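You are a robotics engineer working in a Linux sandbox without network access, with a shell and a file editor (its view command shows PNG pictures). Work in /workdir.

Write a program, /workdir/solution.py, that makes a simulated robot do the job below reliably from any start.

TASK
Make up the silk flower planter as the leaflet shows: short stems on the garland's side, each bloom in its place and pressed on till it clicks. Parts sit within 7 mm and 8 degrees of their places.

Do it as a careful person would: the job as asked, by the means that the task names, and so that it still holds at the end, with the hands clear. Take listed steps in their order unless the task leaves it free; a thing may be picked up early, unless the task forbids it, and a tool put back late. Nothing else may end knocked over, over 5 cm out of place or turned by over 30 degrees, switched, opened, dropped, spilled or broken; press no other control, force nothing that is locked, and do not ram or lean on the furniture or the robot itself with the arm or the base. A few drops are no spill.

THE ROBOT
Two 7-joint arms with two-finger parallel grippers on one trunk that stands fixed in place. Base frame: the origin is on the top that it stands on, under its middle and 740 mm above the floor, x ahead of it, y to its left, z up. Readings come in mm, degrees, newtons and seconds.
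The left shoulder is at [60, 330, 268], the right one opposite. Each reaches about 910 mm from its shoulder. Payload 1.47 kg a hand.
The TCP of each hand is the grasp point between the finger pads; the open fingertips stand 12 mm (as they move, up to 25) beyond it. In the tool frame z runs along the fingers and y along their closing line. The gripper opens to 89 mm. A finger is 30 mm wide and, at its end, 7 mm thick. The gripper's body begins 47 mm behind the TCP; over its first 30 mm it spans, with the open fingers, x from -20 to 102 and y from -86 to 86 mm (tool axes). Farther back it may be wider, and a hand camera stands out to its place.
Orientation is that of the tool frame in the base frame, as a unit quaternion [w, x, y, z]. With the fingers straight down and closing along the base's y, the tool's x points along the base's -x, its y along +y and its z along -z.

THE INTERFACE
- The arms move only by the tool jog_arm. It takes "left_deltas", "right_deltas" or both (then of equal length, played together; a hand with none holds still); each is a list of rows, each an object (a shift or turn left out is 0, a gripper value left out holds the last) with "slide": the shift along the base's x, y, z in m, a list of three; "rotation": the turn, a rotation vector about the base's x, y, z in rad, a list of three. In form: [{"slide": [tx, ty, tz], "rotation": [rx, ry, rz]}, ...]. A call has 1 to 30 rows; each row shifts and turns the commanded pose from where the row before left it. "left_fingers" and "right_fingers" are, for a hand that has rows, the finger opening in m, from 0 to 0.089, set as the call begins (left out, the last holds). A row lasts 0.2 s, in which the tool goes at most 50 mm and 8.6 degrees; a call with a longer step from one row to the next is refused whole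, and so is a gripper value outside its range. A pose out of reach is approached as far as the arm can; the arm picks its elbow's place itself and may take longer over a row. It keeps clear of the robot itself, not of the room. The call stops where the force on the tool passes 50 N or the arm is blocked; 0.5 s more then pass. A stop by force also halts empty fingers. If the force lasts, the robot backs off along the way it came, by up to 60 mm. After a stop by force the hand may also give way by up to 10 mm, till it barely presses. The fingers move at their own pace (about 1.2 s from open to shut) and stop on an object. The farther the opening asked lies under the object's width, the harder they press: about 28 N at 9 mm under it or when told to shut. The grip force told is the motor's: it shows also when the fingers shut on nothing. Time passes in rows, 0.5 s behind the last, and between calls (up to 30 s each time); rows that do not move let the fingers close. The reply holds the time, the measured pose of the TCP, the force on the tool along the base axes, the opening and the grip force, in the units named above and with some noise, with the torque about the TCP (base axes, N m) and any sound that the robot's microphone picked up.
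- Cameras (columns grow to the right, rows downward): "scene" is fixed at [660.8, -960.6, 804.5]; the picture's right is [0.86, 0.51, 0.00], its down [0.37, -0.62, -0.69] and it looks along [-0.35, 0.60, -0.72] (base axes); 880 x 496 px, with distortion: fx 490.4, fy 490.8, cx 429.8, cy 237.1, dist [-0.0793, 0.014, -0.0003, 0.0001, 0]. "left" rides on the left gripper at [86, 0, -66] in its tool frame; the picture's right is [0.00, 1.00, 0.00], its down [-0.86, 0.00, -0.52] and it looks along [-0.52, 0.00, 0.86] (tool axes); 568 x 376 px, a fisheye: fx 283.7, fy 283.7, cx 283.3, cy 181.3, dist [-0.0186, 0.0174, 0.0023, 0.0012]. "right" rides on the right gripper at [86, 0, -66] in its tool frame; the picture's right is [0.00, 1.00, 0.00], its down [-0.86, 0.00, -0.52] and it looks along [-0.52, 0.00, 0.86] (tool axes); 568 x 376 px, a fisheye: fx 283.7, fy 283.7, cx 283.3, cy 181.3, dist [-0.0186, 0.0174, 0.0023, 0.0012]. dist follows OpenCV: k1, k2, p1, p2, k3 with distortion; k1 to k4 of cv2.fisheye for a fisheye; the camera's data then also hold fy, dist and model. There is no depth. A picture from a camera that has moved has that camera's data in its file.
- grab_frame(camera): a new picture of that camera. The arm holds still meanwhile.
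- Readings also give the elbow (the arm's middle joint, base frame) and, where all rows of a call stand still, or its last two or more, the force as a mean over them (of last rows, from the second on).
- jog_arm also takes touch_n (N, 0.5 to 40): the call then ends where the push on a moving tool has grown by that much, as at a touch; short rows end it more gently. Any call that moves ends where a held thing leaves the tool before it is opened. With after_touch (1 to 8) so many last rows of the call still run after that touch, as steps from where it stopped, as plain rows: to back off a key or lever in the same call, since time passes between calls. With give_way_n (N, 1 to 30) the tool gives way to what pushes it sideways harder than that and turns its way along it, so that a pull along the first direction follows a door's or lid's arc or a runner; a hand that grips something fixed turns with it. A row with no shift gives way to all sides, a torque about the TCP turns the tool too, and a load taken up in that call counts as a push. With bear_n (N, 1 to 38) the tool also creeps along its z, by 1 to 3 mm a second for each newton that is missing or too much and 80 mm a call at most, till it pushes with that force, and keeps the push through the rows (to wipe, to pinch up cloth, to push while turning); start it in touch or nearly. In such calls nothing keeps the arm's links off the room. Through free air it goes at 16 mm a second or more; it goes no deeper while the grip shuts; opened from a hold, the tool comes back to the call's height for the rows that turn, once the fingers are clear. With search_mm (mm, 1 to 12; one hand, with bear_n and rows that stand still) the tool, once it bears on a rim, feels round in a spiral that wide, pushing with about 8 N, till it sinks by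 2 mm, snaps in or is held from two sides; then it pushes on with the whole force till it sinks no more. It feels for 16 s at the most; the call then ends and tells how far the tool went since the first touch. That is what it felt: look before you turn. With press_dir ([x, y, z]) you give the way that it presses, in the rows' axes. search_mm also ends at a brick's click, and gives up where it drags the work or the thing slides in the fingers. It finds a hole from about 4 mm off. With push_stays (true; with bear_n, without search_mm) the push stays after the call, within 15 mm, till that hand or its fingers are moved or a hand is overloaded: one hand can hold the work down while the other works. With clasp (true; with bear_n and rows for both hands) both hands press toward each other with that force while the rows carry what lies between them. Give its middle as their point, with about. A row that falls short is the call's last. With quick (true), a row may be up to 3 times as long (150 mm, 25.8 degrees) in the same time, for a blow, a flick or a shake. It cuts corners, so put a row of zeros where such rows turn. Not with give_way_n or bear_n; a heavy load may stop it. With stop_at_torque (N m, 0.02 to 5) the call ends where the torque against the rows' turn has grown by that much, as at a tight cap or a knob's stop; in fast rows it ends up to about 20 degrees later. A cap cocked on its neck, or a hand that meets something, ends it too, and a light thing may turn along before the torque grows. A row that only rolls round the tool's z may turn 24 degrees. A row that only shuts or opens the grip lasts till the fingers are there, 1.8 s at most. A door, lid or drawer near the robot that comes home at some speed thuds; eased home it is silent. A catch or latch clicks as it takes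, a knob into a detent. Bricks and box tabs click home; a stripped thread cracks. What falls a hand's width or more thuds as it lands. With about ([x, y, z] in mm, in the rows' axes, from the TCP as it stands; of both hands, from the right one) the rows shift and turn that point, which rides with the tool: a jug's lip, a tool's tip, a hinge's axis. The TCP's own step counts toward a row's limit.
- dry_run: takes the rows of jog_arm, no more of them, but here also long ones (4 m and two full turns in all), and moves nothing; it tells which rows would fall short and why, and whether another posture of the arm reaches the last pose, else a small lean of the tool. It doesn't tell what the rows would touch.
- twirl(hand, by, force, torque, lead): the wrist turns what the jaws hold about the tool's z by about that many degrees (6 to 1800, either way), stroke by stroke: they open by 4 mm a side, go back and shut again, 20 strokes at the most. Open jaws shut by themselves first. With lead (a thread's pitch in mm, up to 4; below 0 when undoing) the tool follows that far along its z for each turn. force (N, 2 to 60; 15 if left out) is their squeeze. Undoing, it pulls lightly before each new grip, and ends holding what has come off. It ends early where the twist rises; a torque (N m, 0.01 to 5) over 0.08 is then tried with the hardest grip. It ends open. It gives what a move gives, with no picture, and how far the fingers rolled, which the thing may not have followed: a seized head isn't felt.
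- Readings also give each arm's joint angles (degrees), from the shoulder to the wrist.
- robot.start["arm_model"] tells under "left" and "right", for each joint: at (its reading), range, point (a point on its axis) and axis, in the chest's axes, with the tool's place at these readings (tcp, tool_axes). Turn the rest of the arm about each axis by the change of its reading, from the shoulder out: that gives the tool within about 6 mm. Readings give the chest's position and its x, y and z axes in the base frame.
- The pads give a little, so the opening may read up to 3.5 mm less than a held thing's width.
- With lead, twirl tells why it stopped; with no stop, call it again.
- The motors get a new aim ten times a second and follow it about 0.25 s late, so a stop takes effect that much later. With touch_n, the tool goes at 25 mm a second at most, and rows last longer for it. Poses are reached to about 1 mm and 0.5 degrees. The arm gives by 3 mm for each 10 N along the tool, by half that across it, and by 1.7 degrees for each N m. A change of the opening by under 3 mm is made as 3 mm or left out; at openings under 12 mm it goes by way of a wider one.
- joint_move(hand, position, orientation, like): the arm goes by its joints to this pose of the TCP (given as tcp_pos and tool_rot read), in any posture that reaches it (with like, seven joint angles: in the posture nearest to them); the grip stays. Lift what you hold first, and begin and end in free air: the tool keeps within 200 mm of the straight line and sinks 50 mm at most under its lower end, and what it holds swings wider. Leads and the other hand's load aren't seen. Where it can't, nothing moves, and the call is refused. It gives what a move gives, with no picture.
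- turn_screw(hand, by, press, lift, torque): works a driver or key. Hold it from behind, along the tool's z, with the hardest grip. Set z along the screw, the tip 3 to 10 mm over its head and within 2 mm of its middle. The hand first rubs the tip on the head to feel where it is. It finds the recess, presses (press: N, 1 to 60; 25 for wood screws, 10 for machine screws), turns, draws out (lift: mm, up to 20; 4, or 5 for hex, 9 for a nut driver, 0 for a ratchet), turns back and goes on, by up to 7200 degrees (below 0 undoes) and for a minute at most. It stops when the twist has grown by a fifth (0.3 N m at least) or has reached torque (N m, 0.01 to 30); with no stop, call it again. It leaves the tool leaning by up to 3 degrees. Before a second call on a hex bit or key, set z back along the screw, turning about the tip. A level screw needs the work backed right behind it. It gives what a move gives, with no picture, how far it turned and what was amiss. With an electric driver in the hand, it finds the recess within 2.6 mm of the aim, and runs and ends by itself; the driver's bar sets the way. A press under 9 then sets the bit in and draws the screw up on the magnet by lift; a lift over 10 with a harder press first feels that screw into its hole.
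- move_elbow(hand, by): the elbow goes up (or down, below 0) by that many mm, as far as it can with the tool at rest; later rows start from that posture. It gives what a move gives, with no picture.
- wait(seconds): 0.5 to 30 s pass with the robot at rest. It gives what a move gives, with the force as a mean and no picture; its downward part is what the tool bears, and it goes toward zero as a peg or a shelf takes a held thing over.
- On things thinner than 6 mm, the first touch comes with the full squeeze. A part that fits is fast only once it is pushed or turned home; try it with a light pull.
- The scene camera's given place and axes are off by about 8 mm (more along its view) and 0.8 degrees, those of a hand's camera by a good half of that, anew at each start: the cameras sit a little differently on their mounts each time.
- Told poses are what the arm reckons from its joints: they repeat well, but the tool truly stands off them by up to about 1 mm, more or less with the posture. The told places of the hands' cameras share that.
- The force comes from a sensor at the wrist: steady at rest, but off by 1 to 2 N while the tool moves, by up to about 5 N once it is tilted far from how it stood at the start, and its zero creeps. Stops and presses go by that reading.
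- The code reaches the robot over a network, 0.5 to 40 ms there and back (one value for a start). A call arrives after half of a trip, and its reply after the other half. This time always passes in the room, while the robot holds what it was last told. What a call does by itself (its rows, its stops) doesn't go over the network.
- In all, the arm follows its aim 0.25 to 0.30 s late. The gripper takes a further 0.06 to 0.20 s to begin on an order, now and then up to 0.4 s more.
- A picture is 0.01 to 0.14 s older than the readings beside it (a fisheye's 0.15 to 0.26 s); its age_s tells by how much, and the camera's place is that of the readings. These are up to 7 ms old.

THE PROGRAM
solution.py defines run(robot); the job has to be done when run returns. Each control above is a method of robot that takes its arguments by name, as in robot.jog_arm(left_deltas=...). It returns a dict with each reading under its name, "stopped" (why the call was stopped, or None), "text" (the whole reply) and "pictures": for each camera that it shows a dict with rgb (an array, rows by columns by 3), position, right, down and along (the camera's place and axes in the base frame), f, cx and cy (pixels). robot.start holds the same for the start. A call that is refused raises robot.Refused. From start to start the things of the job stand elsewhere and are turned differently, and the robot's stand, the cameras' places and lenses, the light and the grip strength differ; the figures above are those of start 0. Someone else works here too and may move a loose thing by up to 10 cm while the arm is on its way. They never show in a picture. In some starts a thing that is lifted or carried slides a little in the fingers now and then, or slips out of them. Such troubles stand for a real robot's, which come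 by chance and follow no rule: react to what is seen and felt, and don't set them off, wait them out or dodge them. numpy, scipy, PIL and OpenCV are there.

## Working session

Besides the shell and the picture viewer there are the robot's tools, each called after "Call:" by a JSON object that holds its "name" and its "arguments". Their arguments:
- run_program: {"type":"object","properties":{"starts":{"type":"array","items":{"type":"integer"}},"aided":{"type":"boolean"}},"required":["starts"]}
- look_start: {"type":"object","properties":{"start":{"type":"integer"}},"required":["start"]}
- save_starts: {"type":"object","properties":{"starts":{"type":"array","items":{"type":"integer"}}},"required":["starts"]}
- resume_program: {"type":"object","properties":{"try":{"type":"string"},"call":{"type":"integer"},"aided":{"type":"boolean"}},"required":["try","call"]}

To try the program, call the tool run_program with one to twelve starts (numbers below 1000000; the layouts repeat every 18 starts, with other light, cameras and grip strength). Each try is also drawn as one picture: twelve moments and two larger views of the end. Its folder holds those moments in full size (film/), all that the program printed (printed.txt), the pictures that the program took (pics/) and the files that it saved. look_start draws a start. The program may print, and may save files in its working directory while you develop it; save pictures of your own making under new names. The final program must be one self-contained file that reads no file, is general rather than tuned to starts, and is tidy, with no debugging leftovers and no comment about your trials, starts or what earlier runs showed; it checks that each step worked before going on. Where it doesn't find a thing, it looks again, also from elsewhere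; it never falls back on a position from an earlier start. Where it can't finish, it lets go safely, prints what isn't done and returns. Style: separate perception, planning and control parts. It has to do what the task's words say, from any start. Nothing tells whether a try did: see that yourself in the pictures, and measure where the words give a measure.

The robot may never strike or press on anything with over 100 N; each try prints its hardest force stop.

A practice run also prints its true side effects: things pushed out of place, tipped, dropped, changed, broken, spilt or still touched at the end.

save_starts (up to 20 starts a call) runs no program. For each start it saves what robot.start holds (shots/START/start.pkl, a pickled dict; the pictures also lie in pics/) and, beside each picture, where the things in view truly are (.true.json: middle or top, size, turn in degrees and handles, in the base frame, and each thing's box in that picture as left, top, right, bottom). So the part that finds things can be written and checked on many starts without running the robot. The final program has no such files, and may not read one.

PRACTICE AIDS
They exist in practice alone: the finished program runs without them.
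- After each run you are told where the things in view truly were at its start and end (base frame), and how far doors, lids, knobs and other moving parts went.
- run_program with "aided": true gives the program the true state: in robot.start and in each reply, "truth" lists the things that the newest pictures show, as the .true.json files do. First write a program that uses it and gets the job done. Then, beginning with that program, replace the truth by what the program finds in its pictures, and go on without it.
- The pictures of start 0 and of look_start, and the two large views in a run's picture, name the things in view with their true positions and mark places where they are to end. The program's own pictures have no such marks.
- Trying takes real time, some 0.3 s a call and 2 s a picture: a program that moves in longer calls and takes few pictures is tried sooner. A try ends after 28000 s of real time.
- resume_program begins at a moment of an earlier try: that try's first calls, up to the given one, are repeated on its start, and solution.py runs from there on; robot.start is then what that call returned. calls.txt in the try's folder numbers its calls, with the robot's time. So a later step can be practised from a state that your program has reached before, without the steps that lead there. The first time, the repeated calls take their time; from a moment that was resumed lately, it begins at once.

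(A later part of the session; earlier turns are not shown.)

```bash
cd /workdir; cat src/p_grasp.py
```

```text
@dataclass
class Hold:
    """A way to grip: the thing as it then lies in the tool frame, the opening to come with and the one to ask."""
    load: object
    opening: float
    squeeze: float
    cost: float

    def tool_poses(self, thing):
        own = self.load.frames()[0].inverse()
        return [frame * own for frame in thing.frames()]

    def reach_down(self):
        """How much of a stem stands out beyond the fingers, toward its foot."""
        return ((np.array([(x, 0, fingertip(7)) for x in (-FINGER_HALF_WIDTH, FINGER_HALF_WIDTH)]) - self.load.foot)
                @ self.load.axis).min()


def holder_holds(holder, mounting):
    """The holder hangs by the middle of its upper edges, with the tool upright or slanted along it.

    To be mounted, it must be held by its top."""
    families = []
    rolls = [roll for roll in ((0,) if mounting else (0, 90, -90, 180)) if abs(abs(roll) - holder.lean) < 70]
    for roll, slant in itertools.product(rolls, (0, -13, 13, -25, 25)):
        width, height = np.roll(SIZES["holder"][1:], roll // 90)
        axes = turn((0, 1, 0), slant + 180)
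        corner = np.array([-FINGER_HALF_WIDTH * np.sign(axes[0, 2] * abs(slant)), 0, fingertip(width)])
        families.append([])
        for depth, play in itertools.product((24, 13.5), (20, 12)):
            top = Pose(corner * [0.3, 1, 1] + (depth + 0.7 * corner[0] * axes[0, 2]) * axes[:, 2], axes)
            load = Crate("holder", top * Pose(-(height + SIZES["holder"][2]) / 2 * UP)).rolled(roll)
            families[-1].append(Hold(load, width + play, width - 10, abs(slant) + 20 - play + 2.5 * (24 - depth)))
    return families


def stem_holds(stem, mounting):
    """Stems are held in a corner of the pads, under the leaves or else over them. Above 0, the slant turns the foot
    toward the camera. The bite is how far the corner reaches past the stem. A standing stem turns its leaves aside."""
    slants = (45, 55, 36, 65) if mounting else (90, -90, 70, -115, 45, -135)
    bites = (10, 8, 6, 4.5, 3.3) if mounting else (10, 8, 6, 4.5, 3.3, 2.4)
    if stem.kind == "short":
        spans = {52: 0, 108: 70}
    else:
        spans = {76: 0, 64: 8, 90: 12, 103: 25, **({} if mounting else {48: 40, 163: 70})}
    families, pads = [], hand_spheres(8)
    for top, slant in itertools.product(spans, slants):
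        axis, inward = turn((0, 1, 0), slant) @ -UP, np.sign(slant) * turn((0, 1, 0), slant)[:, 0]
        corner = np.array([-FINGER_HALF_WIDTH * np.sign(inward[0] + 1e-9 * slant), 0, fingertip(7)])
        families.append([])
        for bite, opening in itertools.product(bites, (26, 17)):
            along = top - min(bite * abs(axis[2] / axis[0]), 14) if abs(slant) <= 90 else top - 22
            load = Part(stem.kind, corner + bite * inward - along * axis, axis)
            cost = spans[top] + 10 * slants.index(slant) + 200 / bite - 20 + 1.5 * (26 - opening)
            if stem.lean < 45 or clearance([load.leaves()], pads[:, :3], pads[:, 3]).min() > -3.5:
                families[-1].append(Hold(load, opening, 0, cost))
    return [family for family in families if family]


def bloom_holds(bloom, mounting):
    """Blooms are held by their waist near a corner of the pads, with the socket slanted toward the camera.

    One that is upside down is best held from far aside, so that it can be laid on its side. One that lies in a corner
    may have to be taken askew, between its face and its socket."""
    families, leans = [], [(slant, 0) for slant in (30, 37, 22, 44, 12)]
    if bloom.overturned:
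        leans = [] if mounting else [(slant, 0) for slant in (-141, 116, -146, 165, 145, -165)]
    elif not mounting:
        leans += [(slant, 0) for slant in (60, -15, 80, -40)]
        askew = [*itertools.product((50, 75, 25, -35), (-25, 25)), *itertools.product((15, 40, -20, 65), (-48, 48)),
                 *itertools.product((25, 0.1, -25), (-60, 60))]
        leans += askew * bool(bloom.lean > 25)
    for number, (slant, skew) in enumerate(leans):
        axis = turn((0, 1, 0), slant) @ turn((1, 0, 0), skew) @ -UP
        families.append([])
        for inset, opening in itertools.product((11, 7), (62, 53)):
            point = np.array([(inset - FINGER_HALF_WIDTH) * np.sign(slant), 0, fingertip(BLOOM_WIDTH) - inset])
            cost = 5 * min(number, 9) + abs(skew) + 3 * (11 - inset) + 1.5 * (62 - opening)
            families[-1].append(Hold(Part(bloom.kind, point - BLOOM_WAIST * axis, axis), opening, 33, cost))
    return families


def holds(thing, mounting):
    """Families of holds that turn the arm alike, the best first."""
    ways = holder_holds if thing.kind == "holder" else stem_holds if thing.is_stem else bloom_holds
    families = [sorted(family, key=lambda hold: hold.cost) for family in ways(thing, mounting)]
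    return sorted(families, key=lambda family: family[0].cost)


@dataclass
class Visit:
    """Straight moves at a thing or its place. The open fingers go between goal and aside; the load goes between
    goal, above and aloft. The posture is that in which the arm begins them."""
    goal: Pose
    aside: Pose
    above: Pose
    aloft: Pose
    cost: float
    posture: np.ndarray = None

    def path(self, picking):
        return [self.aside, self.goal, self.above, self.aloft][::1 if picking else -1]


@dataclass
class Transfer:
    hand: str
    hold: Hold
    thing: object
    place: object
    pick: Visit
    put: Visit
    mounting: bool

    @property
    def grip_cost(self):
        return self.hold.cost + self.pick.cost

    @property
    def cost(self):
        return self.grip_cost + self.put.cost


HOVER = 65.0
LEAST_GAP, TIGHT_GAP, GOOD_GAP, TABLE_GAP = 1.0, 3.0, 12.0, 1.2


def grasp_gaps(room, centres, radii):
    """Like clearance, but foliage counts as a tight fit even some way into it."""
    leaves = clearance([solid for solid in room if isinstance(solid, Foliage)], centres, radii)
    rest = clearance([solid for solid in room if not isinstance(solid, Foliage)], centres, radii)
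    return np.minimum(rest, np.maximum(leaves, TIGHT_GAP + 0.25 * (leaves - TIGHT_GAP)))


def sweep(room, spheres, poses, shifts):
    """For straight ways that begin at the poses, the gap of each sphere at each step."""
    centres = carried(spheres, np.array([pose.R for pose in poses]), np.array([pose.p for pose in poses]))
    return grasp_gaps(room, centres + np.multiply.outer(np.linspace(0, 1, 6), shifts)[:, :, None], spheres[:, 3])


def tightness(gaps):
    """The cost of sweeps; infinite where they come too near."""
    each = gaps.min(0)
    least = each.min(1)
    costs = 1.5 * norm(np.maximum(GOOD_GAP - each, 0)) + 25 * np.maximum(TIGHT_GAP - least, 0)
    return np.where(least > LEAST_GAP, costs, np.inf)


def ways_out(room, spheres, poses, ways):
    """For each pose, the shift along the best of its ways that leads into free air, and its cost."""
    shifts = HOVER * unit([np.broadcast_to(way, (len(poses), 3)) for way in ways])
    sweeps = [sweep(room, spheres, poses, shift) for shift in shifts]
    costs = np.array([tightness(gaps) + 2 * np.maximum(TRAVEL_GAP - gaps[-1].min(1), 0) + 2 * k
                      for k, gaps in enumerate(sweeps)])
    return shifts[costs.argmin(0), np.arange(len(poses))], costs.min(0)


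def free_goals(room, spheres, goals):
    centres = carried(spheres, np.array([goal.R for goal in goals]), np.array([goal.p for goal in goals]))
    above = np.flatnonzero((centres[..., 2] - spheres[:, 3]).min(1) > TABLE_GAP)
    gaps = grasp_gaps(room, centres[above], spheres[:, 3]).min(1)
    return [goals[k] for k in above[gaps > LEAST_GAP]]


def visits(room, hold, thing, rise):
    """The visits at which the gripper stays clear of the room (less the table). The load is free so high above.

    A stem may graze what it lies against."""
    spheres = hand_spheres(hold.opening)
    goals = free_goals(room + KEEP_OUT, spheres, hold.tool_poses(thing))
    if not goals:
        return []
    back, aboves = -np.array([goal.R[:, 2] for goal in goals]), [goal.shifted(rise * UP) for goal in goals]
    if thing.kind in STEM_LENGTH:
        ways = [level(back), level(back) + 0.2 * UP] if thing.lean < 45 else [UP, back + UP]
    elif thing.kind in BLOOMS:
        ways = [back, thing.axis if thing.lean < 60 else UP, level(back) + 0.3 * UP]
    else:
        ways = [[UP - goal.R[2, 1] * goal.R[:, 1] for goal in goals]]
    asides, open_costs = ways_out(room + KEEP_OUT, spheres, goals, ways)
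    load, at_rest = hold.load.spheres(), thing.spheres()
    if thing.kind in STEM_LENGTH:
        load[:, 3] -= np.maximum(TIGHT_GAP - clearance(room, at_rest[:, :3], at_rest[:, 3]), 0)
    loaded = np.vstack([hand_spheres(hold.squeeze + 9), load])
    alofts, load_costs = ways_out(room, loaded, aboves, [UP, back + UP, level(back) + 0.3 * UP])
    costs = open_costs + 0.5 * load_costs
    if thing.kind in STEM_LENGTH and thing.lean > 45:
        costs += 60 * np.abs([goal.R[2, 1] for goal in goals])
    return [Visit(goal, goal.shifted(aside), above, above.shifted(aloft), cost)
            for goal, aside, above, aloft, cost in zip(goals, asides, aboves, alofts, costs) if np.isfinite(cost)]


def best_visit(space, here, options, picking):
    """The visit that the arm can make most easily, with its posture; None if it can make none."""
    if not options:
        return None
    options = sorted(options, key=lambda visit: visit.cost)[::len(options) // 25 + 1]
    index, q, slack = postures(space, [visit.path(picking)[0] for visit in options], max(16, 300 // len(options)), here)
    costs = (np.array([options[k].cost for k in index]) + 0.5 * strain(q) + 0.08 * effort(q, here)
             + np.maximum(15 - slack, 0))
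    for k in np.argsort(costs)[:24]:
        if follow(space, q[k], options[index[k]].path(picking)[1:]) is not None:
            return replace(options[index[k]], cost=costs[k], posture=q[k])
    return None


def sunk(thing):
    """How far a thing has to rise to be out of the planter or a hole, or off a stem's pin."""
    if thing.kind == "holder":
        return max(SIZES["planter"][2] - thing.box.bounds[0][2], 15.0)
    if thing.kind in STEM_LENGTH:
        tops = np.array([SIZES["block"][2], SIZES["holder"][2] + PLANTER_FLOOR]) - thing.foot[2]
        return tops[int(thing.foot[2] > 15)] if thing.lean < 45 else 20.0
    return PIN + 1


def drop_point(hold, place):
    """Where the load is let go. What goes into something goes as far down as the fingers allow, and sinks the rest.
    What is to come to rest on another side is turned far enough to tip the rest of the way."""
    if place.kind in BLOOMS:
        if place.lean < 45 or place.overturned:
            return place
        tipping = turn(np.cross(UP, place.axis), 76 - place.lean)
        return place.placed(Pose().turned(tipping, place.middle).shifted(5.5 * UP))
    if place.kind in STEM_LENGTH and place.lean < 45:
        return place.placed(Pose(max(HOLE_DEPTH + 3.5 - hold.reach_down(), 0) * UP))
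    if place.kind == "holder" and abs(place.pose.R[2] @ hold.load.pose.R[2]) < 0.5:
        corners, along = place.box.corners(), place.pose.R[:, 0]
        return place.placed(Pose().turned(turn(along, 31), corners[np.argmin(corners @ (np.cross(UP, along) + UP))]))
    spheres, floor = hand_spheres(hold.opening), SIZES["planter"][2] if place.kind == "holder" and place.seated else 0.0
    lowest = max((pose.out(spheres[:, :3])[:, 2] - spheres[:, 3]).min() for pose in hold.tool_poses(place))
    return place.placed(Pose(max(floor + 2.5 - lowest, 0.5) * UP))


def put_visits(room, hold, place):
    drop = drop_point(hold, place)
    return visits(room, hold, drop, sunk(drop) + 14)


def wary(visit, misses):
    """The visit, at a higher cost if grips like its own have failed."""
    alike = sum(np.all(np.array(visit.goal.gap(miss)) < (7, 20)) for miss in misses)
    return replace(visit, cost=visit.cost + 45 * alike)


def plan_transfer(space, here, room, thing, place, mounting, misses):
    """The best way for this arm to take the thing to the place; None if there is none."""
    best = None
    for family in holds(thing, mounting):
        if best and family[0].cost > best.cost - 25:
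            break
        options = []
        for hold in family:
            if len(options) == 3:
                break
            picks = [wary(visit, misses) for visit in visits(room, hold, thing, sunk(thing) + 14)]
            puts = put_visits(room, hold, place) if picks else []
            if puts:
                options.append((hold.cost + min(v.cost for v in picks) + min(v.cost for v in puts), hold, picks, puts))
        for _, hold, picks, puts in sorted(options, key=lambda option: option[0])[:2]:
            pick = best_visit(space.opened(hold.opening), here, picks, picking=True)
            put = pick and best_visit(space.opened(hold.opening), pick.posture, puts, picking=False)
            if put:
                plan = Transfer(space.arm.hand, hold, thing, place, pick, put, mounting)
                best = min(best or plan, plan, key=lambda plan: plan.cost)
                break
    return best


@dataclass
class Entry:
    """The holder leaning into the planter by one corner, which lies toward its end and its side."""
    goal: Pose
    corner: np.ndarray
    end: np.ndarray
    side: np.ndarray
    DIP, PLAY, STANDOFF = 7.0, 2.0, 5.0

    def leans(self):
        """Corner down, long edge down, and level."""
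        roll = turn(np.cross(UP, self.side), 12)
        return turn(np.cross(UP, self.end), 4) @ roll, roll, np.eye(3)

    def first_offset(self):
        return (SIZES["planter"][2] - self.corner[2] - self.DIP) * UP - self.STANDOFF * (self.end + self.side)

    def pose(self, lean, offset):
        return self.goal.turned(lean, self.corner).shifted(offset)


def best_entry(space, here, goal, holder):
    """The corner that leaves the gripper most room; the goal is the tool's pose at which the holder is let go."""
    options = []
    for signs in itertools.product((1, -1), repeat=2):
        corner = holder.pose.out(np.array([*signs, 0]) * SIZES["holder"] / 2)
        entry = Entry(goal, corner, *(sign * axis for sign, axis in zip(signs, holder.pose.R.T)))
        pose = entry.pose(entry.leans()[0], entry.first_offset())
        path = follow(space, here, [pose])
        if path is not None:
            options.append((space.tool_gap(pose.p[None], pose.R[None])[0] - 0.1 * strain(path[-1])[0], entry))
    if not options:
        raise Misfit("the arm can't lean the holder into the planter")
    return max(options, key=lambda option: option[0])[1]


def covering(thing, parts):
    """The stems that lie across a thing."""
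    if thing.kind == "holder":
        return [part for part in parts if thing.box.distance(part.probes() - 12 * UP).min() < 0]
    line = thing.at(np.linspace(0, thing.length, 40))
    above = []
    for stem in parts:
        if stem is not thing and stem.is_stem:
            points = stem.at(np.linspace(0, stem.length, 60))
            over = (cdist(level(line), level(points)) < (5 if thing.is_stem else 18)) & (points[:, 2] > line[:, 2:] + 2)
            above += [stem] * bool(over.any())
    return above


def resting_leans(thing):
    """How a thing may be set down, the best first: an overturned one is righted in steps, or else moved as it is."""
    if thing.kind == "holder":
        return [90 * (thing.lean > 135)]
    if thing.is_stem:
        return [90]
    return [ON_ITS_SIDE, UPSIDE_DOWN] if thing.overturned else [UPRIGHT] + [ON_ITS_SIDE] * bool(thing.lean > 25)


def resting_ways(kind, lean, spot, outward):
    """The ways in which a thing can rest at a spot, each with its cost for an arm that comes along this bearing."""
    ways = []
    for yaw in range(-180, 180, 45):
        if kind == "holder":
            crate = Crate(kind, upright(spot, outward + yaw)).rolled(lean)
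            ways.append((RANDOM.uniform(0, 20), crate.placed(Pose(-crate.box.bounds[0][2] * UP))))
        elif kind in STEM_LENGTH:
            axis = unit(heading(outward + 180 + yaw) + 18 / (STEM_LENGTH[kind] - 42) * UP)
            stem = Part(kind, spot - level(axis) * STEM_LENGTH[kind] / 2 + 3 * UP, axis)
            ways.append((0.2 * max(abs(yaw) - 60, 0), stem))
        elif lean == ON_ITS_SIDE or not yaw:
            axis = turn(heading(outward + 90 + yaw), lean) @ UP
            bloom = Part(kind, spot + BLOOM_RESTS[lean] * UP - BLOOM_WAIST * axis, axis)
            ways.append((RANDOM.uniform(0, 20) + 0.1 * abs(yaw), bloom))
    return ways


def resting_places(scene, thing, shoulder):
    """Places on bare table at which a thing could be set down, the handiest for an arm first."""
    spots = scene.table.points(45.0).reshape(-1, 3)
    handy = (np.abs(norm(spots - level(shoulder)) - 440) < 230) & (spots[:, 0] > 100)
    spots = spots[scene.table.holds(spots, 110) & handy]
    room, places = scene.room([thing]) + scene.fixtures, []
    spots = spots[clearance(room, spots + 15 * UP, 0.0) > 40]
    costs = (0.1 * np.abs(norm(spots - level(shoulder)) - 470) + 0.08 * norm(spots - thing.middle)
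             - 0.3 * clearance(room, spots + 15 * UP, 70.0))
    for lean, count in zip(resting_leans(thing), (8, 4)):
        options = [(cost + more, place) for cost, spot in zip(costs, spots)
                   for more, place in resting_ways(thing.kind, lean, spot, bearing(spot - shoulder))]
        chosen = []
        for _, place in sorted(options, key=lambda option: option[0]):
            spheres = place.spheres()
            if (clearance(room, spheres[:, :3], spheres[:, 3]).min() > 28
                    and all(norm(place.middle - seen.middle) > 40 for seen in chosen)):
                bare, pale = votes(shown(scene.views, level(spheres[:, :3]), scene.walls()), TABLE, PALE)
                chosen += [place] * bool((bare > pale).mean() > 0.9)
                if len(chosen) == count:
                    break
        places += chosen
    return places


class Planner:
    """Chooses the arm, the thing and the way. The stations map each hand, the likelier first, to its space and joints;
    the misses are the tool poses of grips that have failed."""
    EASY, HARD = 85.0, 150.0

    def __init__(self, scene, stations, misses):
        self.scene, self.stations, self.misses = scene, stations, misses

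    def transfer(self, hand, thing, place, mounting, without=()):
        room = self.scene.room([thing, *without])
        space, here = self.stations[hand]
        if norm([thing.middle, place.middle] - space.arm.shoulder).max() > 950:
            return None
        return plan_transfer(space.among(room + [TABLE_TOP]), here, room, thing, place, mounting, self.misses)

    def direct(self, things, place, without=()):
        """The best way to bring one of the things to the place. A change of arms counts against it."""
        best, least = None, np.inf
        for number, hand in enumerate(self.stations):
            for thing in things if least > self.EASY + 40 * number else []:
                plan = self.transfer(hand, thing, place, True, without)
                if plan and plan.cost + 35 * number < least:
                    best, least = plan, plan.cost + 35 * number
                if least < self.EASY:
                    break
        return best

    def aside(self, thing, place=None):
        """A way to set a thing down where it is free, and from where it can be brought to the place, if given."""
        shoulders = [space.arm.shoulder for space, _ in self.stations.values()]
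        shoulder = min(shoulders, key=lambda p: norm(p - (place or thing).middle))
        for spot in resting_places(self.scene, thing, shoulder) if self.can_take(thing) else []:
            plans = [plan for hand in self.stations if (plan := self.transfer(hand, thing, spot, False))]
            onward = plans and place and self.direct([spot], place, [thing])
            if plans and (not place or onward and onward.grip_cost < self.EASY):
                return min(plans, key=lambda plan: plan.cost)
        return None

    def can_take(self, thing, without=()):
        room = self.scene.room([thing, *without])
        for family in holds(thing, False):
            options = [visit for hold in family[-3:] for visit in visits(room, hold, thing, sunk(thing) + 14)]
            if any(best_visit(space.among(room + [TABLE_TOP]), here, options, picking=True)
                   for space, here in self.stations.values()):
                return True
        return False

    def blockers(self, thing):
        """The parts that keep a thing from being taken, the worst first."""
        gaps = {part: cdist(part.probes(), thing.probes()).min() for part in self.scene.loose if part is not thing}
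        near = [part for part in sorted(gaps, key=gaps.get)[:3] if gaps[part] < 120]
        if self.can_take(thing) or not self.can_take(thing, near):
            return []
        return sorted(near, key=lambda part: not self.can_take(thing, [part]))

    def next_move(self, kind, place):
        """A transfer to the place or else one that prepares it: of a part to a handier spot, or out of the way.

        None if there is none."""
        loose = self.scene.loose
        needed = [solid for solid in place.solids() if not isinstance(solid, Foliage)]
        for part in loose:
            if min(solid.distance(part.probes()).min() for solid in needed) < 4:
                return part.kind == kind and self.direct([part], place) or self.aside(part)
        things = [self.scene.holder] if kind == "holder" else [part for part in loose if part.kind == kind]
        free = [thing for thing in things if not covering(thing, loose)]
        plan = self.direct(free, place)
        if plan and (plan.cost < self.HARD or plan.grip_cost < self.EASY):
            return plan
        for thing in free:
            detour = self.aside(thing, place)
            if detour and (not plan or detour.pick.cost < plan.pick.cost - 15):
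                return detour
        if plan:
            return plan
        for thing in things:
            for part in covering(thing, loose) or self.blockers(thing) + [thing]:
                detour = not covering(part, loose) and self.aside(part)
                if detour:
                    return detour
        return None
```

```bash
cd /workdir; cat src/r_rig.py; sed -n 1,270p src/s_job.py
```

```text
# ======================================================================================
# Control
# ======================================================================================

WIDE_OPEN = 88.0
WIDTHS = {"holder": (53.5, 65), "long": (3.5, 11), "short": (3.5, 11), **dict.fromkeys(BLOOMS, (34.5, 49))}


def other(hand):
    return HANDS[1 - HANDS.index(hand)]


class Rig:
    """The robot's readings, cameras and plain moves."""

    def __init__(self, robot):
        self.robot, self.state = robot, robot.start
        self.arms = {hand: Arm(hand, self.state["arm_model"][hand], self.state["chest position"]) for hand in HANDS}
        self.shoulders = [arm.shoulder for arm in self.arms.values()]
        self.cameras = {name: Camera() for name in ("scene", *HANDS)}
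        self.loads = dict.fromkeys(HANDS)

    def joints(self, hand):
        return np.array(self.state[hand + "_joint angles"], float)

    def pose(self, hand):
        axes = Rotation.from_quat(np.roll(self.state[hand + "_tool_rot"], -1)).as_matrix()
        return Pose(self.state[hand + "_tcp_pos"], axes)

    def opening(self, hand):
        return float(np.clip(self.state[hand + "_grip_width"], 0, 89))

    def force(self, hand):
        return np.array(self.state[hand + "_force"], float)

    def heard(self, sound):
        return any(sound in line for line in self.state["text"].splitlines() if "heard" in line)

    def grips(self, hand, kind):
        """Whether the fingers press on something as wide as a thing of this kind."""
        low, high = WIDTHS[kind]
        return low < self.opening(hand) < high and self.state[hand + "_grip_force"] > 5

    def held(self):
        """The loads by hand, as they now lie in the room."""
        return {hand: load.placed(self.pose(hand)) for hand, load in self.loads.items() if load}

    def tool_spheres(self, hand):
        load = self.loads[hand]
        return np.vstack([hand_spheres(self.opening(hand))] + ([load.spheres()] if load else []))

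    def solids(self, hand, berth=35.0):
        return self.arms[hand].solids(self.joints(hand), self.tool_spheres(hand), berth)

    def space(self, hand, room, tool_spheres=None):
        tool_spheres = self.tool_spheres(hand) if tool_spheres is None else tool_spheres
        return Space(self.arms[hand], tool_spheres, room, self.solids(other(hand)))

    def photo(self, camera):
        self.state = self.robot.wait(seconds=0.5)
        picture = self.robot.grab_frame(camera=camera)["pictures"][camera]
        spheres, grippers = [POLE_SPHERES], {}
        for hand in HANDS:
            *links, _ = self.solids(hand, berth=0)
            grippers[hand] = placed_spheres(hand_spheres(self.opening(hand)), self.pose(hand)) + [0, 0, 0, 1]
            spheres += [np.column_stack([balls.centres, balls.radii + 6]) for balls in links]
            spheres += [grippers[hand], self.arms[hand].flange]
            if self.loads[hand]:
                spheres.append(placed_spheres(self.loads[hand].spheres(), self.pose(hand)) + [0, 0, 0, 2])
        tool = self.pose(camera) if camera in HANDS else None
        return View(picture, self.cameras[camera], np.vstack(spheres), tool, grippers.get(camera))

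    def travel(self, space, goal):
        """Go by the joints to a posture, round whatever is in the way."""
        hand = space.arm.hand
        for _ in range(4):
            path = route(space, self.joints(hand), goal)
            if path is None:
                break
            if all(self._swing(space.arm, corner, corner is path[-1]) for corner in path):
                return
        raise NoWay(f"the {hand} arm finds no free way")

    def _swing(self, arm, goal, last):
        """One straight line of the joints, in steps that the arm accepts. False if it takes a posture of its own."""
        start = self.joints(arm.hand)
        stops = list(np.linspace(goal, start, int(effort(start, goal) / 55) + 2)[:-1])
        while stops:
            q = stops[-1]
            if not self._joint_move(arm, q):
                if effort(start, q) > 8:
                    stops.append((start + q) / 2)
                    continue
                self.glide(arm.hand, arm.pose(q), leeway=16.0)
            start = stops.pop()
            planned, taken = arm.link_centres(*arm.links([q, self.joints(arm.hand)]))[:, arm.link_of >= 3]
            if norm(planned - taken).max() > 60 and (stops or not last):
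                return False
        return True

    def _joint_move(self, arm, q):
        pose = arm.pose(q)
        try:
            self.state = self.robot.joint_move(
                hand=arm.hand, position=pose.p.tolist(), like=q.tolist(),
                orientation=np.roll(Rotation.from_matrix(pose.R).as_quat(), 1).tolist())
        except self.robot.Refused:
            return False
        if self.state["stopped"]:
            raise Trouble(f"the {arm.hand} arm was stopped on its way: {self.state['stopped']}")
        return True

    def jog(self, hand, rows, **options):
        self.state = self.robot.jog_arm(**{hand + "_deltas": rows}, **options)
        return self.state["stopped"]

    def feel(self, hand, goal, touch, creep=0.0):
        """Go in a straight line, slowly over the last mm, till something pushes back. Returns the way that is left."""
        start = self.pose(hand)
        distance, angle = start.gap(goal)
        slow = np.linspace(min(creep, distance), 0, int(min(creep, distance) / 1.5) + 2 if creep else 1)
        brisk = np.linspace(distance, slow[0], int(max((distance - slow[0]) / 20, angle / 6)) + 2)
        shares = -np.diff(np.concatenate([brisk, slow[1:]])) / max(distance, 1e-6)
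        turns = np.where(np.arange(len(shares)) < len(brisk) - 1, 1 / (len(brisk) - 1), 0)
        spin = Rotation.from_matrix(goal.R @ start.R.T).as_rotvec()
        rows = [{"slide": (share * (goal.p - start.p) / 1000).tolist(), "rotation": (part * spin).tolist()}
                for share, part in zip(shares, turns)]
        stopped = self.jog(hand, rows, touch_n=touch)
        if stopped and "as was asked" not in stopped:
            raise Trouble(f"the {hand} arm was stopped: {stopped}")
        return (goal.p - self.pose(hand).p) @ unit(goal.p - start.p)

    def glide(self, hand, goal, touch=8.0, leeway=4.0):
        """Go in a straight line through what should be free air."""
        for _ in range(2):
            self.feel(hand, goal, touch)
            distance, angle = self.pose(hand).gap(goal)
            if self.state["stopped"] or distance < 2.5 and angle < 2:
                break
        if distance > leeway or angle > 0.75 * leeway:
            trouble = Trouble if self.state["stopped"] else NoWay
            raise trouble(f"the {hand} hand came to a stop {distance:.0f} mm from its aim")

    def shift(self, hand, by):
        """A plain short move, which may press on something."""
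        stopped = self.jog(hand, [{"slide": (np.asarray(by) / 1000).tolist()}])
        if stopped:
            raise Trouble(f"the {hand} arm was stopped: {stopped}")

    def fingers(self, hand, opening):
        self.jog(hand, [{"slide": [0, 0, 0]}], **{hand + "_fingers": opening / 1000})
        return self.opening(hand)


SAFE_HEIGHT, SURVEY_HEIGHT = 313.0, 425.0
HEXAGONS = np.vstack([np.zeros(3), heading(np.array([0, 180, 60, 240, 120, 300])),
                      1.73 * heading(np.array([30, 210, 330, 150, 90, 270])), 2 * heading(np.array([0, 180]))])


class Job:
    """The leaflet's steps. One hand works while the other waits; after any trouble the table is looked over anew."""
    MOST_TROUBLES, MOST_MOVES = 14, 60

    def __init__(self, robot):
        self.rig = Rig(robot)
        self.scene = self.hand = self.hold = self.taken = None
        self.surveyed, self.way_back, self.misses = False, [], []
        self.calibrated, self.refined = set(), set()
        self.setbacks = Trouble, robot.Refused, ValueError, LookupError

    # ---- The whole job

    def run(self):
        troubles, in_doubt = 0, True
        for _ in range(self.MOST_MOVES):
            try:
                if in_doubt:
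                    self.recover()
                    self.survey()
                    self.put_loads_aside()
                    in_doubt = False
                if self.scene.open_steps():
                    self.advance()
                else:
                    self.check_result()
                    break
            except self.setbacks as trouble:
                print(f"Trouble: {trouble}.")
                in_doubt, troubles = True, troubles + 1
                if troubles > self.MOST_TROUBLES:
                    break
        self.finish()

    def advance(self):
        """Do the next thing that the leaflet asks for, or prepare it."""
        scene, step = self.scene, self.scene.open_steps()[0]
        if scene.seated and not scene.garland_known:
            return self.find_garland()
        for hole, _ in scene.mounted:
            if hole in scene.unchecked:
                return self.check_stem(hole)
        if scene.seated and not scene.mounted:
            for hand in (other(self.hand), self.hand):
                self.refine_camera(hand)
        hole, plan = self.choose(step)
        plan = self.pick(plan)
        if plan and plan.mounting:
            self.put_home(plan, hole)
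        elif plan:
            self.set_down([plan.place])

    def choose(self, step):
        """The hole to work toward, the farthest first, and the transfer to make for it."""
        places = {hole: self.scene.place(hole, kind) for hole, kind in step.items()}
        shoulder = self.rig.arms[self.nearest_hand()].shoulder
        for hole in sorted(places, key=lambda hole: -norm(places[hole].middle - shoulder)):
            plan = self.planner().next_move(step[hole], places[hole])
            if plan:
                return hole, plan
        raise Trouble(f"no way is found to bring {name(places[hole])} to its place")

    def check_result(self):
        """Look the finished planter over from both ends of its front."""
        self.use(self.nearest_hand())
        middle = self.scene.holder.pose.out((0, 0, 150))
        views = self.inspect(middle, 270, 45, bearing(self.scene.holder.pose.R[:, 1]))
        for key in self.scene.mounted:
            if presence(self.scene.standing(*key), views, self.scene.walls()) < 0:
                raise Trouble(f"{name(self.scene.mounted[key])} is not at hole {key[0]}")

    def finish(self):
        self.surveyed = bool(self.scene and self.scene.crates)
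        try:
            self.recover()
            self.put_loads_aside()
            if self.hand:
                self.park(self.hand)
        except self.setbacks as trouble:
            print(f"The hand stays where it is: {trouble}.")
        steps = self.scene.open_steps() if self.scene else STEPS
        undone = ", ".join(kind for step in steps for kind in step.values())
        print(f"Not done: {undone}." if undone else "The planter is made up.")

    def recover(self):
        """Open fingers that have lost their load, and draw back into free air."""
        rig = self.rig
        for hand, load in rig.held().items():
            if not rig.grips(hand, load.kind):
                rig.loads[hand] = None
                rig.fingers(hand, self.hold.opening)
        while self.way_back:
            rig.feel(self.hand, self.way_back.pop(), 15.0)

    def put_loads_aside(self):
        for hand in self.rig.held():
            self.use(hand)
            self.check_load(self.rig.photo(hand))
            self.set_down(resting_places(self.scene, self.taken, self.rig.arms[hand].shoulder))

    # ---- Arms

    def room(self):
        if self.surveyed:
            return self.scene.room() + [TABLE_TOP]
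        return [self.scene.table.wall(), TABLE_TOP, Unexplored(self.scene.table, self.rig.shoulders)]

    def space(self):
        return self.rig.space(self.hand, self.room())

    def nearest_hand(self):
        table = self.scene.table
        planter = self.scene.crates.get("planter")
        work = planter.middle if planter else table.frame.out([*(table.low + table.high) / 2, 0])
        return min(HANDS, key=lambda hand: norm(self.rig.arms[hand].shoulder - work))

    def planner(self):
        """A planner that counts on the working arm making way for the other."""
        rig, stations = self.rig, {}
        for hand in (self.nearest_hand(), other(self.nearest_hand())):
            rest = rig.solids(other(hand))[:None if hand == self.hand else 1]
            stations[hand] = Space(rig.arms[hand], hand_spheres(50), [], rest), rig.joints(hand)
        return Planner(self.scene, stations, self.misses)

    def park(self, hand):
        table, space = self.scene.table, self.rig.space(hand, self.room())
        middle = table.frame.into(self.rig.arms[self.nearest_hand()].shoulder)[0]
        work = Box(table.frame, (middle - 420, table.low[1] + 140, 0), (middle + 420, table.high[1] - 150, 600))
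        self.rig.travel(space, parking(space, self.rig.joints(hand), work))

    def use(self, hand):
        if hand != self.hand:
            self.hand = hand
            self.park(other(hand))

    # ---- Looking

    def go_to_any(self, space, poses, costs, near=None, through=None):
        """Go to the handiest pose that the arm can get to, in a posture like the one given. False if to none.

        The way there may lead through another space."""
        here = self.rig.joints(space.arm.hand) if near is None else near
        for _ in range(3):
            found = poses and best_posture(space, here, poses, costs)
            if not found:
                break
            try:
                self.rig.travel(through or space, found[1])
                return True
            except NoWay:
                costs = costs + [300 * (norm(pose.p - poses[found[0]].p) < 90) for pose in poses]
        return False

    def look_at(self, target, distance, slant, bearings, near=None, line=np.zeros(3)):
        """Close pictures of a point, one for each yaw and side of it that the hand can get to."""
        views = []
        for yaw, side in bearings:
            poses, costs = viewpoints(target, distance, slant, yaw, side, views, self.scene.room(), line)
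            if self.go_to_any(self.space(), poses, costs, near):
                views.append(self.rig.photo(self.hand))
        return views

    def inspect(self, target, distance, slant, yaw, near=None, line=np.zeros(3)):
        """Close pictures of a point from either side of a yaw."""
        views = self.look_at(target, distance, slant, [(yaw, -1), (yaw, 1)], near, line)
        if not views:
            raise Trouble("no free place is found to look from")
        return views

    def look_round(self, target, distance, yaw):
        return self.look_at(target, distance, 20, [(yaw + turned, 0) for turned in (0, 120, 240)])

    def survey(self):
        """Look the table over from above, with more pictures and with the other hand while something is missing."""
        rig = self.rig
        overview = rig.photo("scene")
        if self.scene is None:
            feet = [Turned(level(shoulder), UP, [(0, 75), (300, 75)]) for shoulder in rig.shoulders]
            self.scene = Scene(find_table(overview), CAMERA_POLE + feet)
        scene = self.scene
        held = list(rig.held().values())
        height = SURVEY_HEIGHT + 70 * len(held)
        self.surveyed, views = False, []
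        for hand in HANDS:
            self.rise(hand, height + 15)
        coverage = Coverage(spots_to_survey(overview, scene.table, rig.shoulders), height)
        near = self.nearest_hand()
        for hand, most in ((near, 9), (other(near), 4), (near, 6), (other(near), 5)):
            self.use(hand)
            views += self.sweep(coverage, most)
            if not self.calibrated:
                views += self.calibrate(find_crate("holder", views, scene.table, least=0.5), views, 330)
            elif hand not in self.calibrated:
                self.compare(views)
            trusted = [rig.cameras[known] for known in self.calibrated]
            scene.take_stock([view for view in views if view.camera in trusted])
            if not scene.unseen(held):
                break
            coverage.wanted += 1
        needed = ["holder", "planter"] + [kind for step in scene.open_steps()[:1] for kind in step.values()]
        if any(kind not in [thing.kind for thing in [*scene.crates.values(), *scene.loose, *held]] for kind in needed):
            raise Trouble("not found: " + ", ".join(scene.unseen(held)))
        self.surveyed = True

    def rise(self, hand, height):
        """Bring an arm up from among the things that are known, to over whatever else may stand on the table."""
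        rig, scene = self.rig, self.scene
        known = rig.space(hand, (scene.room() if scene.crates else [scene.table.wall()]) + [TABLE_TOP])
        blind, pose = known.among(self.room()), rig.pose(hand)
        lack = SAFE_HEIGHT - (pose.out(known.tool_spheres[:, :3])[:, 2] - known.tool_spheres[:, 3]).min()
        if 0 < lack < 60 and follow(known, rig.joints(hand), [pose.shifted(lack * UP)]) is not None:
            rig.glide(hand, pose.shifted(lack * UP))
        here = rig.joints(hand)
        if blind.slack(here, TRAVEL_GAP)[0] < min(known.slack(here, TRAVEL_GAP)[0], 0) - 3:
            poses = [looking(level(pose.p) + shift + height * UP, 0, 25, yaw)
                     for yaw in range(0, 360, 45) for shift in 90 * HEXAGONS[:13]]
            self.go_to_any(blind, poses, np.zeros(len(poses)), through=known)

    def sweep(self, coverage, most):
        rig, hand = self.rig, self.hand
        if not rig.loads[hand]:
            rig.fingers(hand, WIDE_OPEN)
        views = [rig.photo(hand)]
        coverage.add(views[0])
        while len(views) <= most and self.go_to_any(self.space(), *coverage.viewpoints(views[0])):
            views.append(rig.photo(hand))
            coverage.add(views[-1])
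        for view in views:
            view.renew()
        return views

    def calibrate(self, holder, views, distance):
        """Learn how the hand's camera sits from pictures of the holder's holes; returns the pictures taken for it."""
        if holder is None:
            return []
        camera, former = self.rig.cameras[self.hand], self.rig.cameras[self.hand].correction
        close = self.look_round(holder.pose.out((0, 0, SIZES["holder"][2])), distance, bearing(holder.pose.R[:, 1]))
        own = [view for view in views + close if view.camera is camera]
        for reach in (18, 5):
            holder, count = fit_holes(holder, own, [camera], reach)
        if count >= 8 and camera.plausible:
            self.calibrated.add(self.hand)
        else:
            camera.correct(former)
        return close

    def compare(self, views):
        """Learn how the hand's camera sits from its pictures of things that the other camera has placed."""
        camera = self.rig.cameras[self.hand]
        own = [view for view in views if view.camera is camera]
        things = [thing for thing in self.scene.things() if thing.kind != "leaflet"]
        if own and fit_camera(own, things) > 150 and camera.plausible:
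            self.calibrated.add(self.hand)
        else:
            camera.correct(np.zeros(6))

    def refine_camera(self, hand):
        """Calibrate from close by, once, if that hand can get there."""
        holder = self.scene.holder
        in_reach = norm(level(holder.middle - self.rig.arms[hand].shoulder)) < 820
        if hand not in self.refined and holder.lean < 3 and in_reach:
            self.use(hand)
            self.scene.confirm(self.calibrate(holder, self.scene.views, 210), holder.middle)
            self.refined.add(hand)
```

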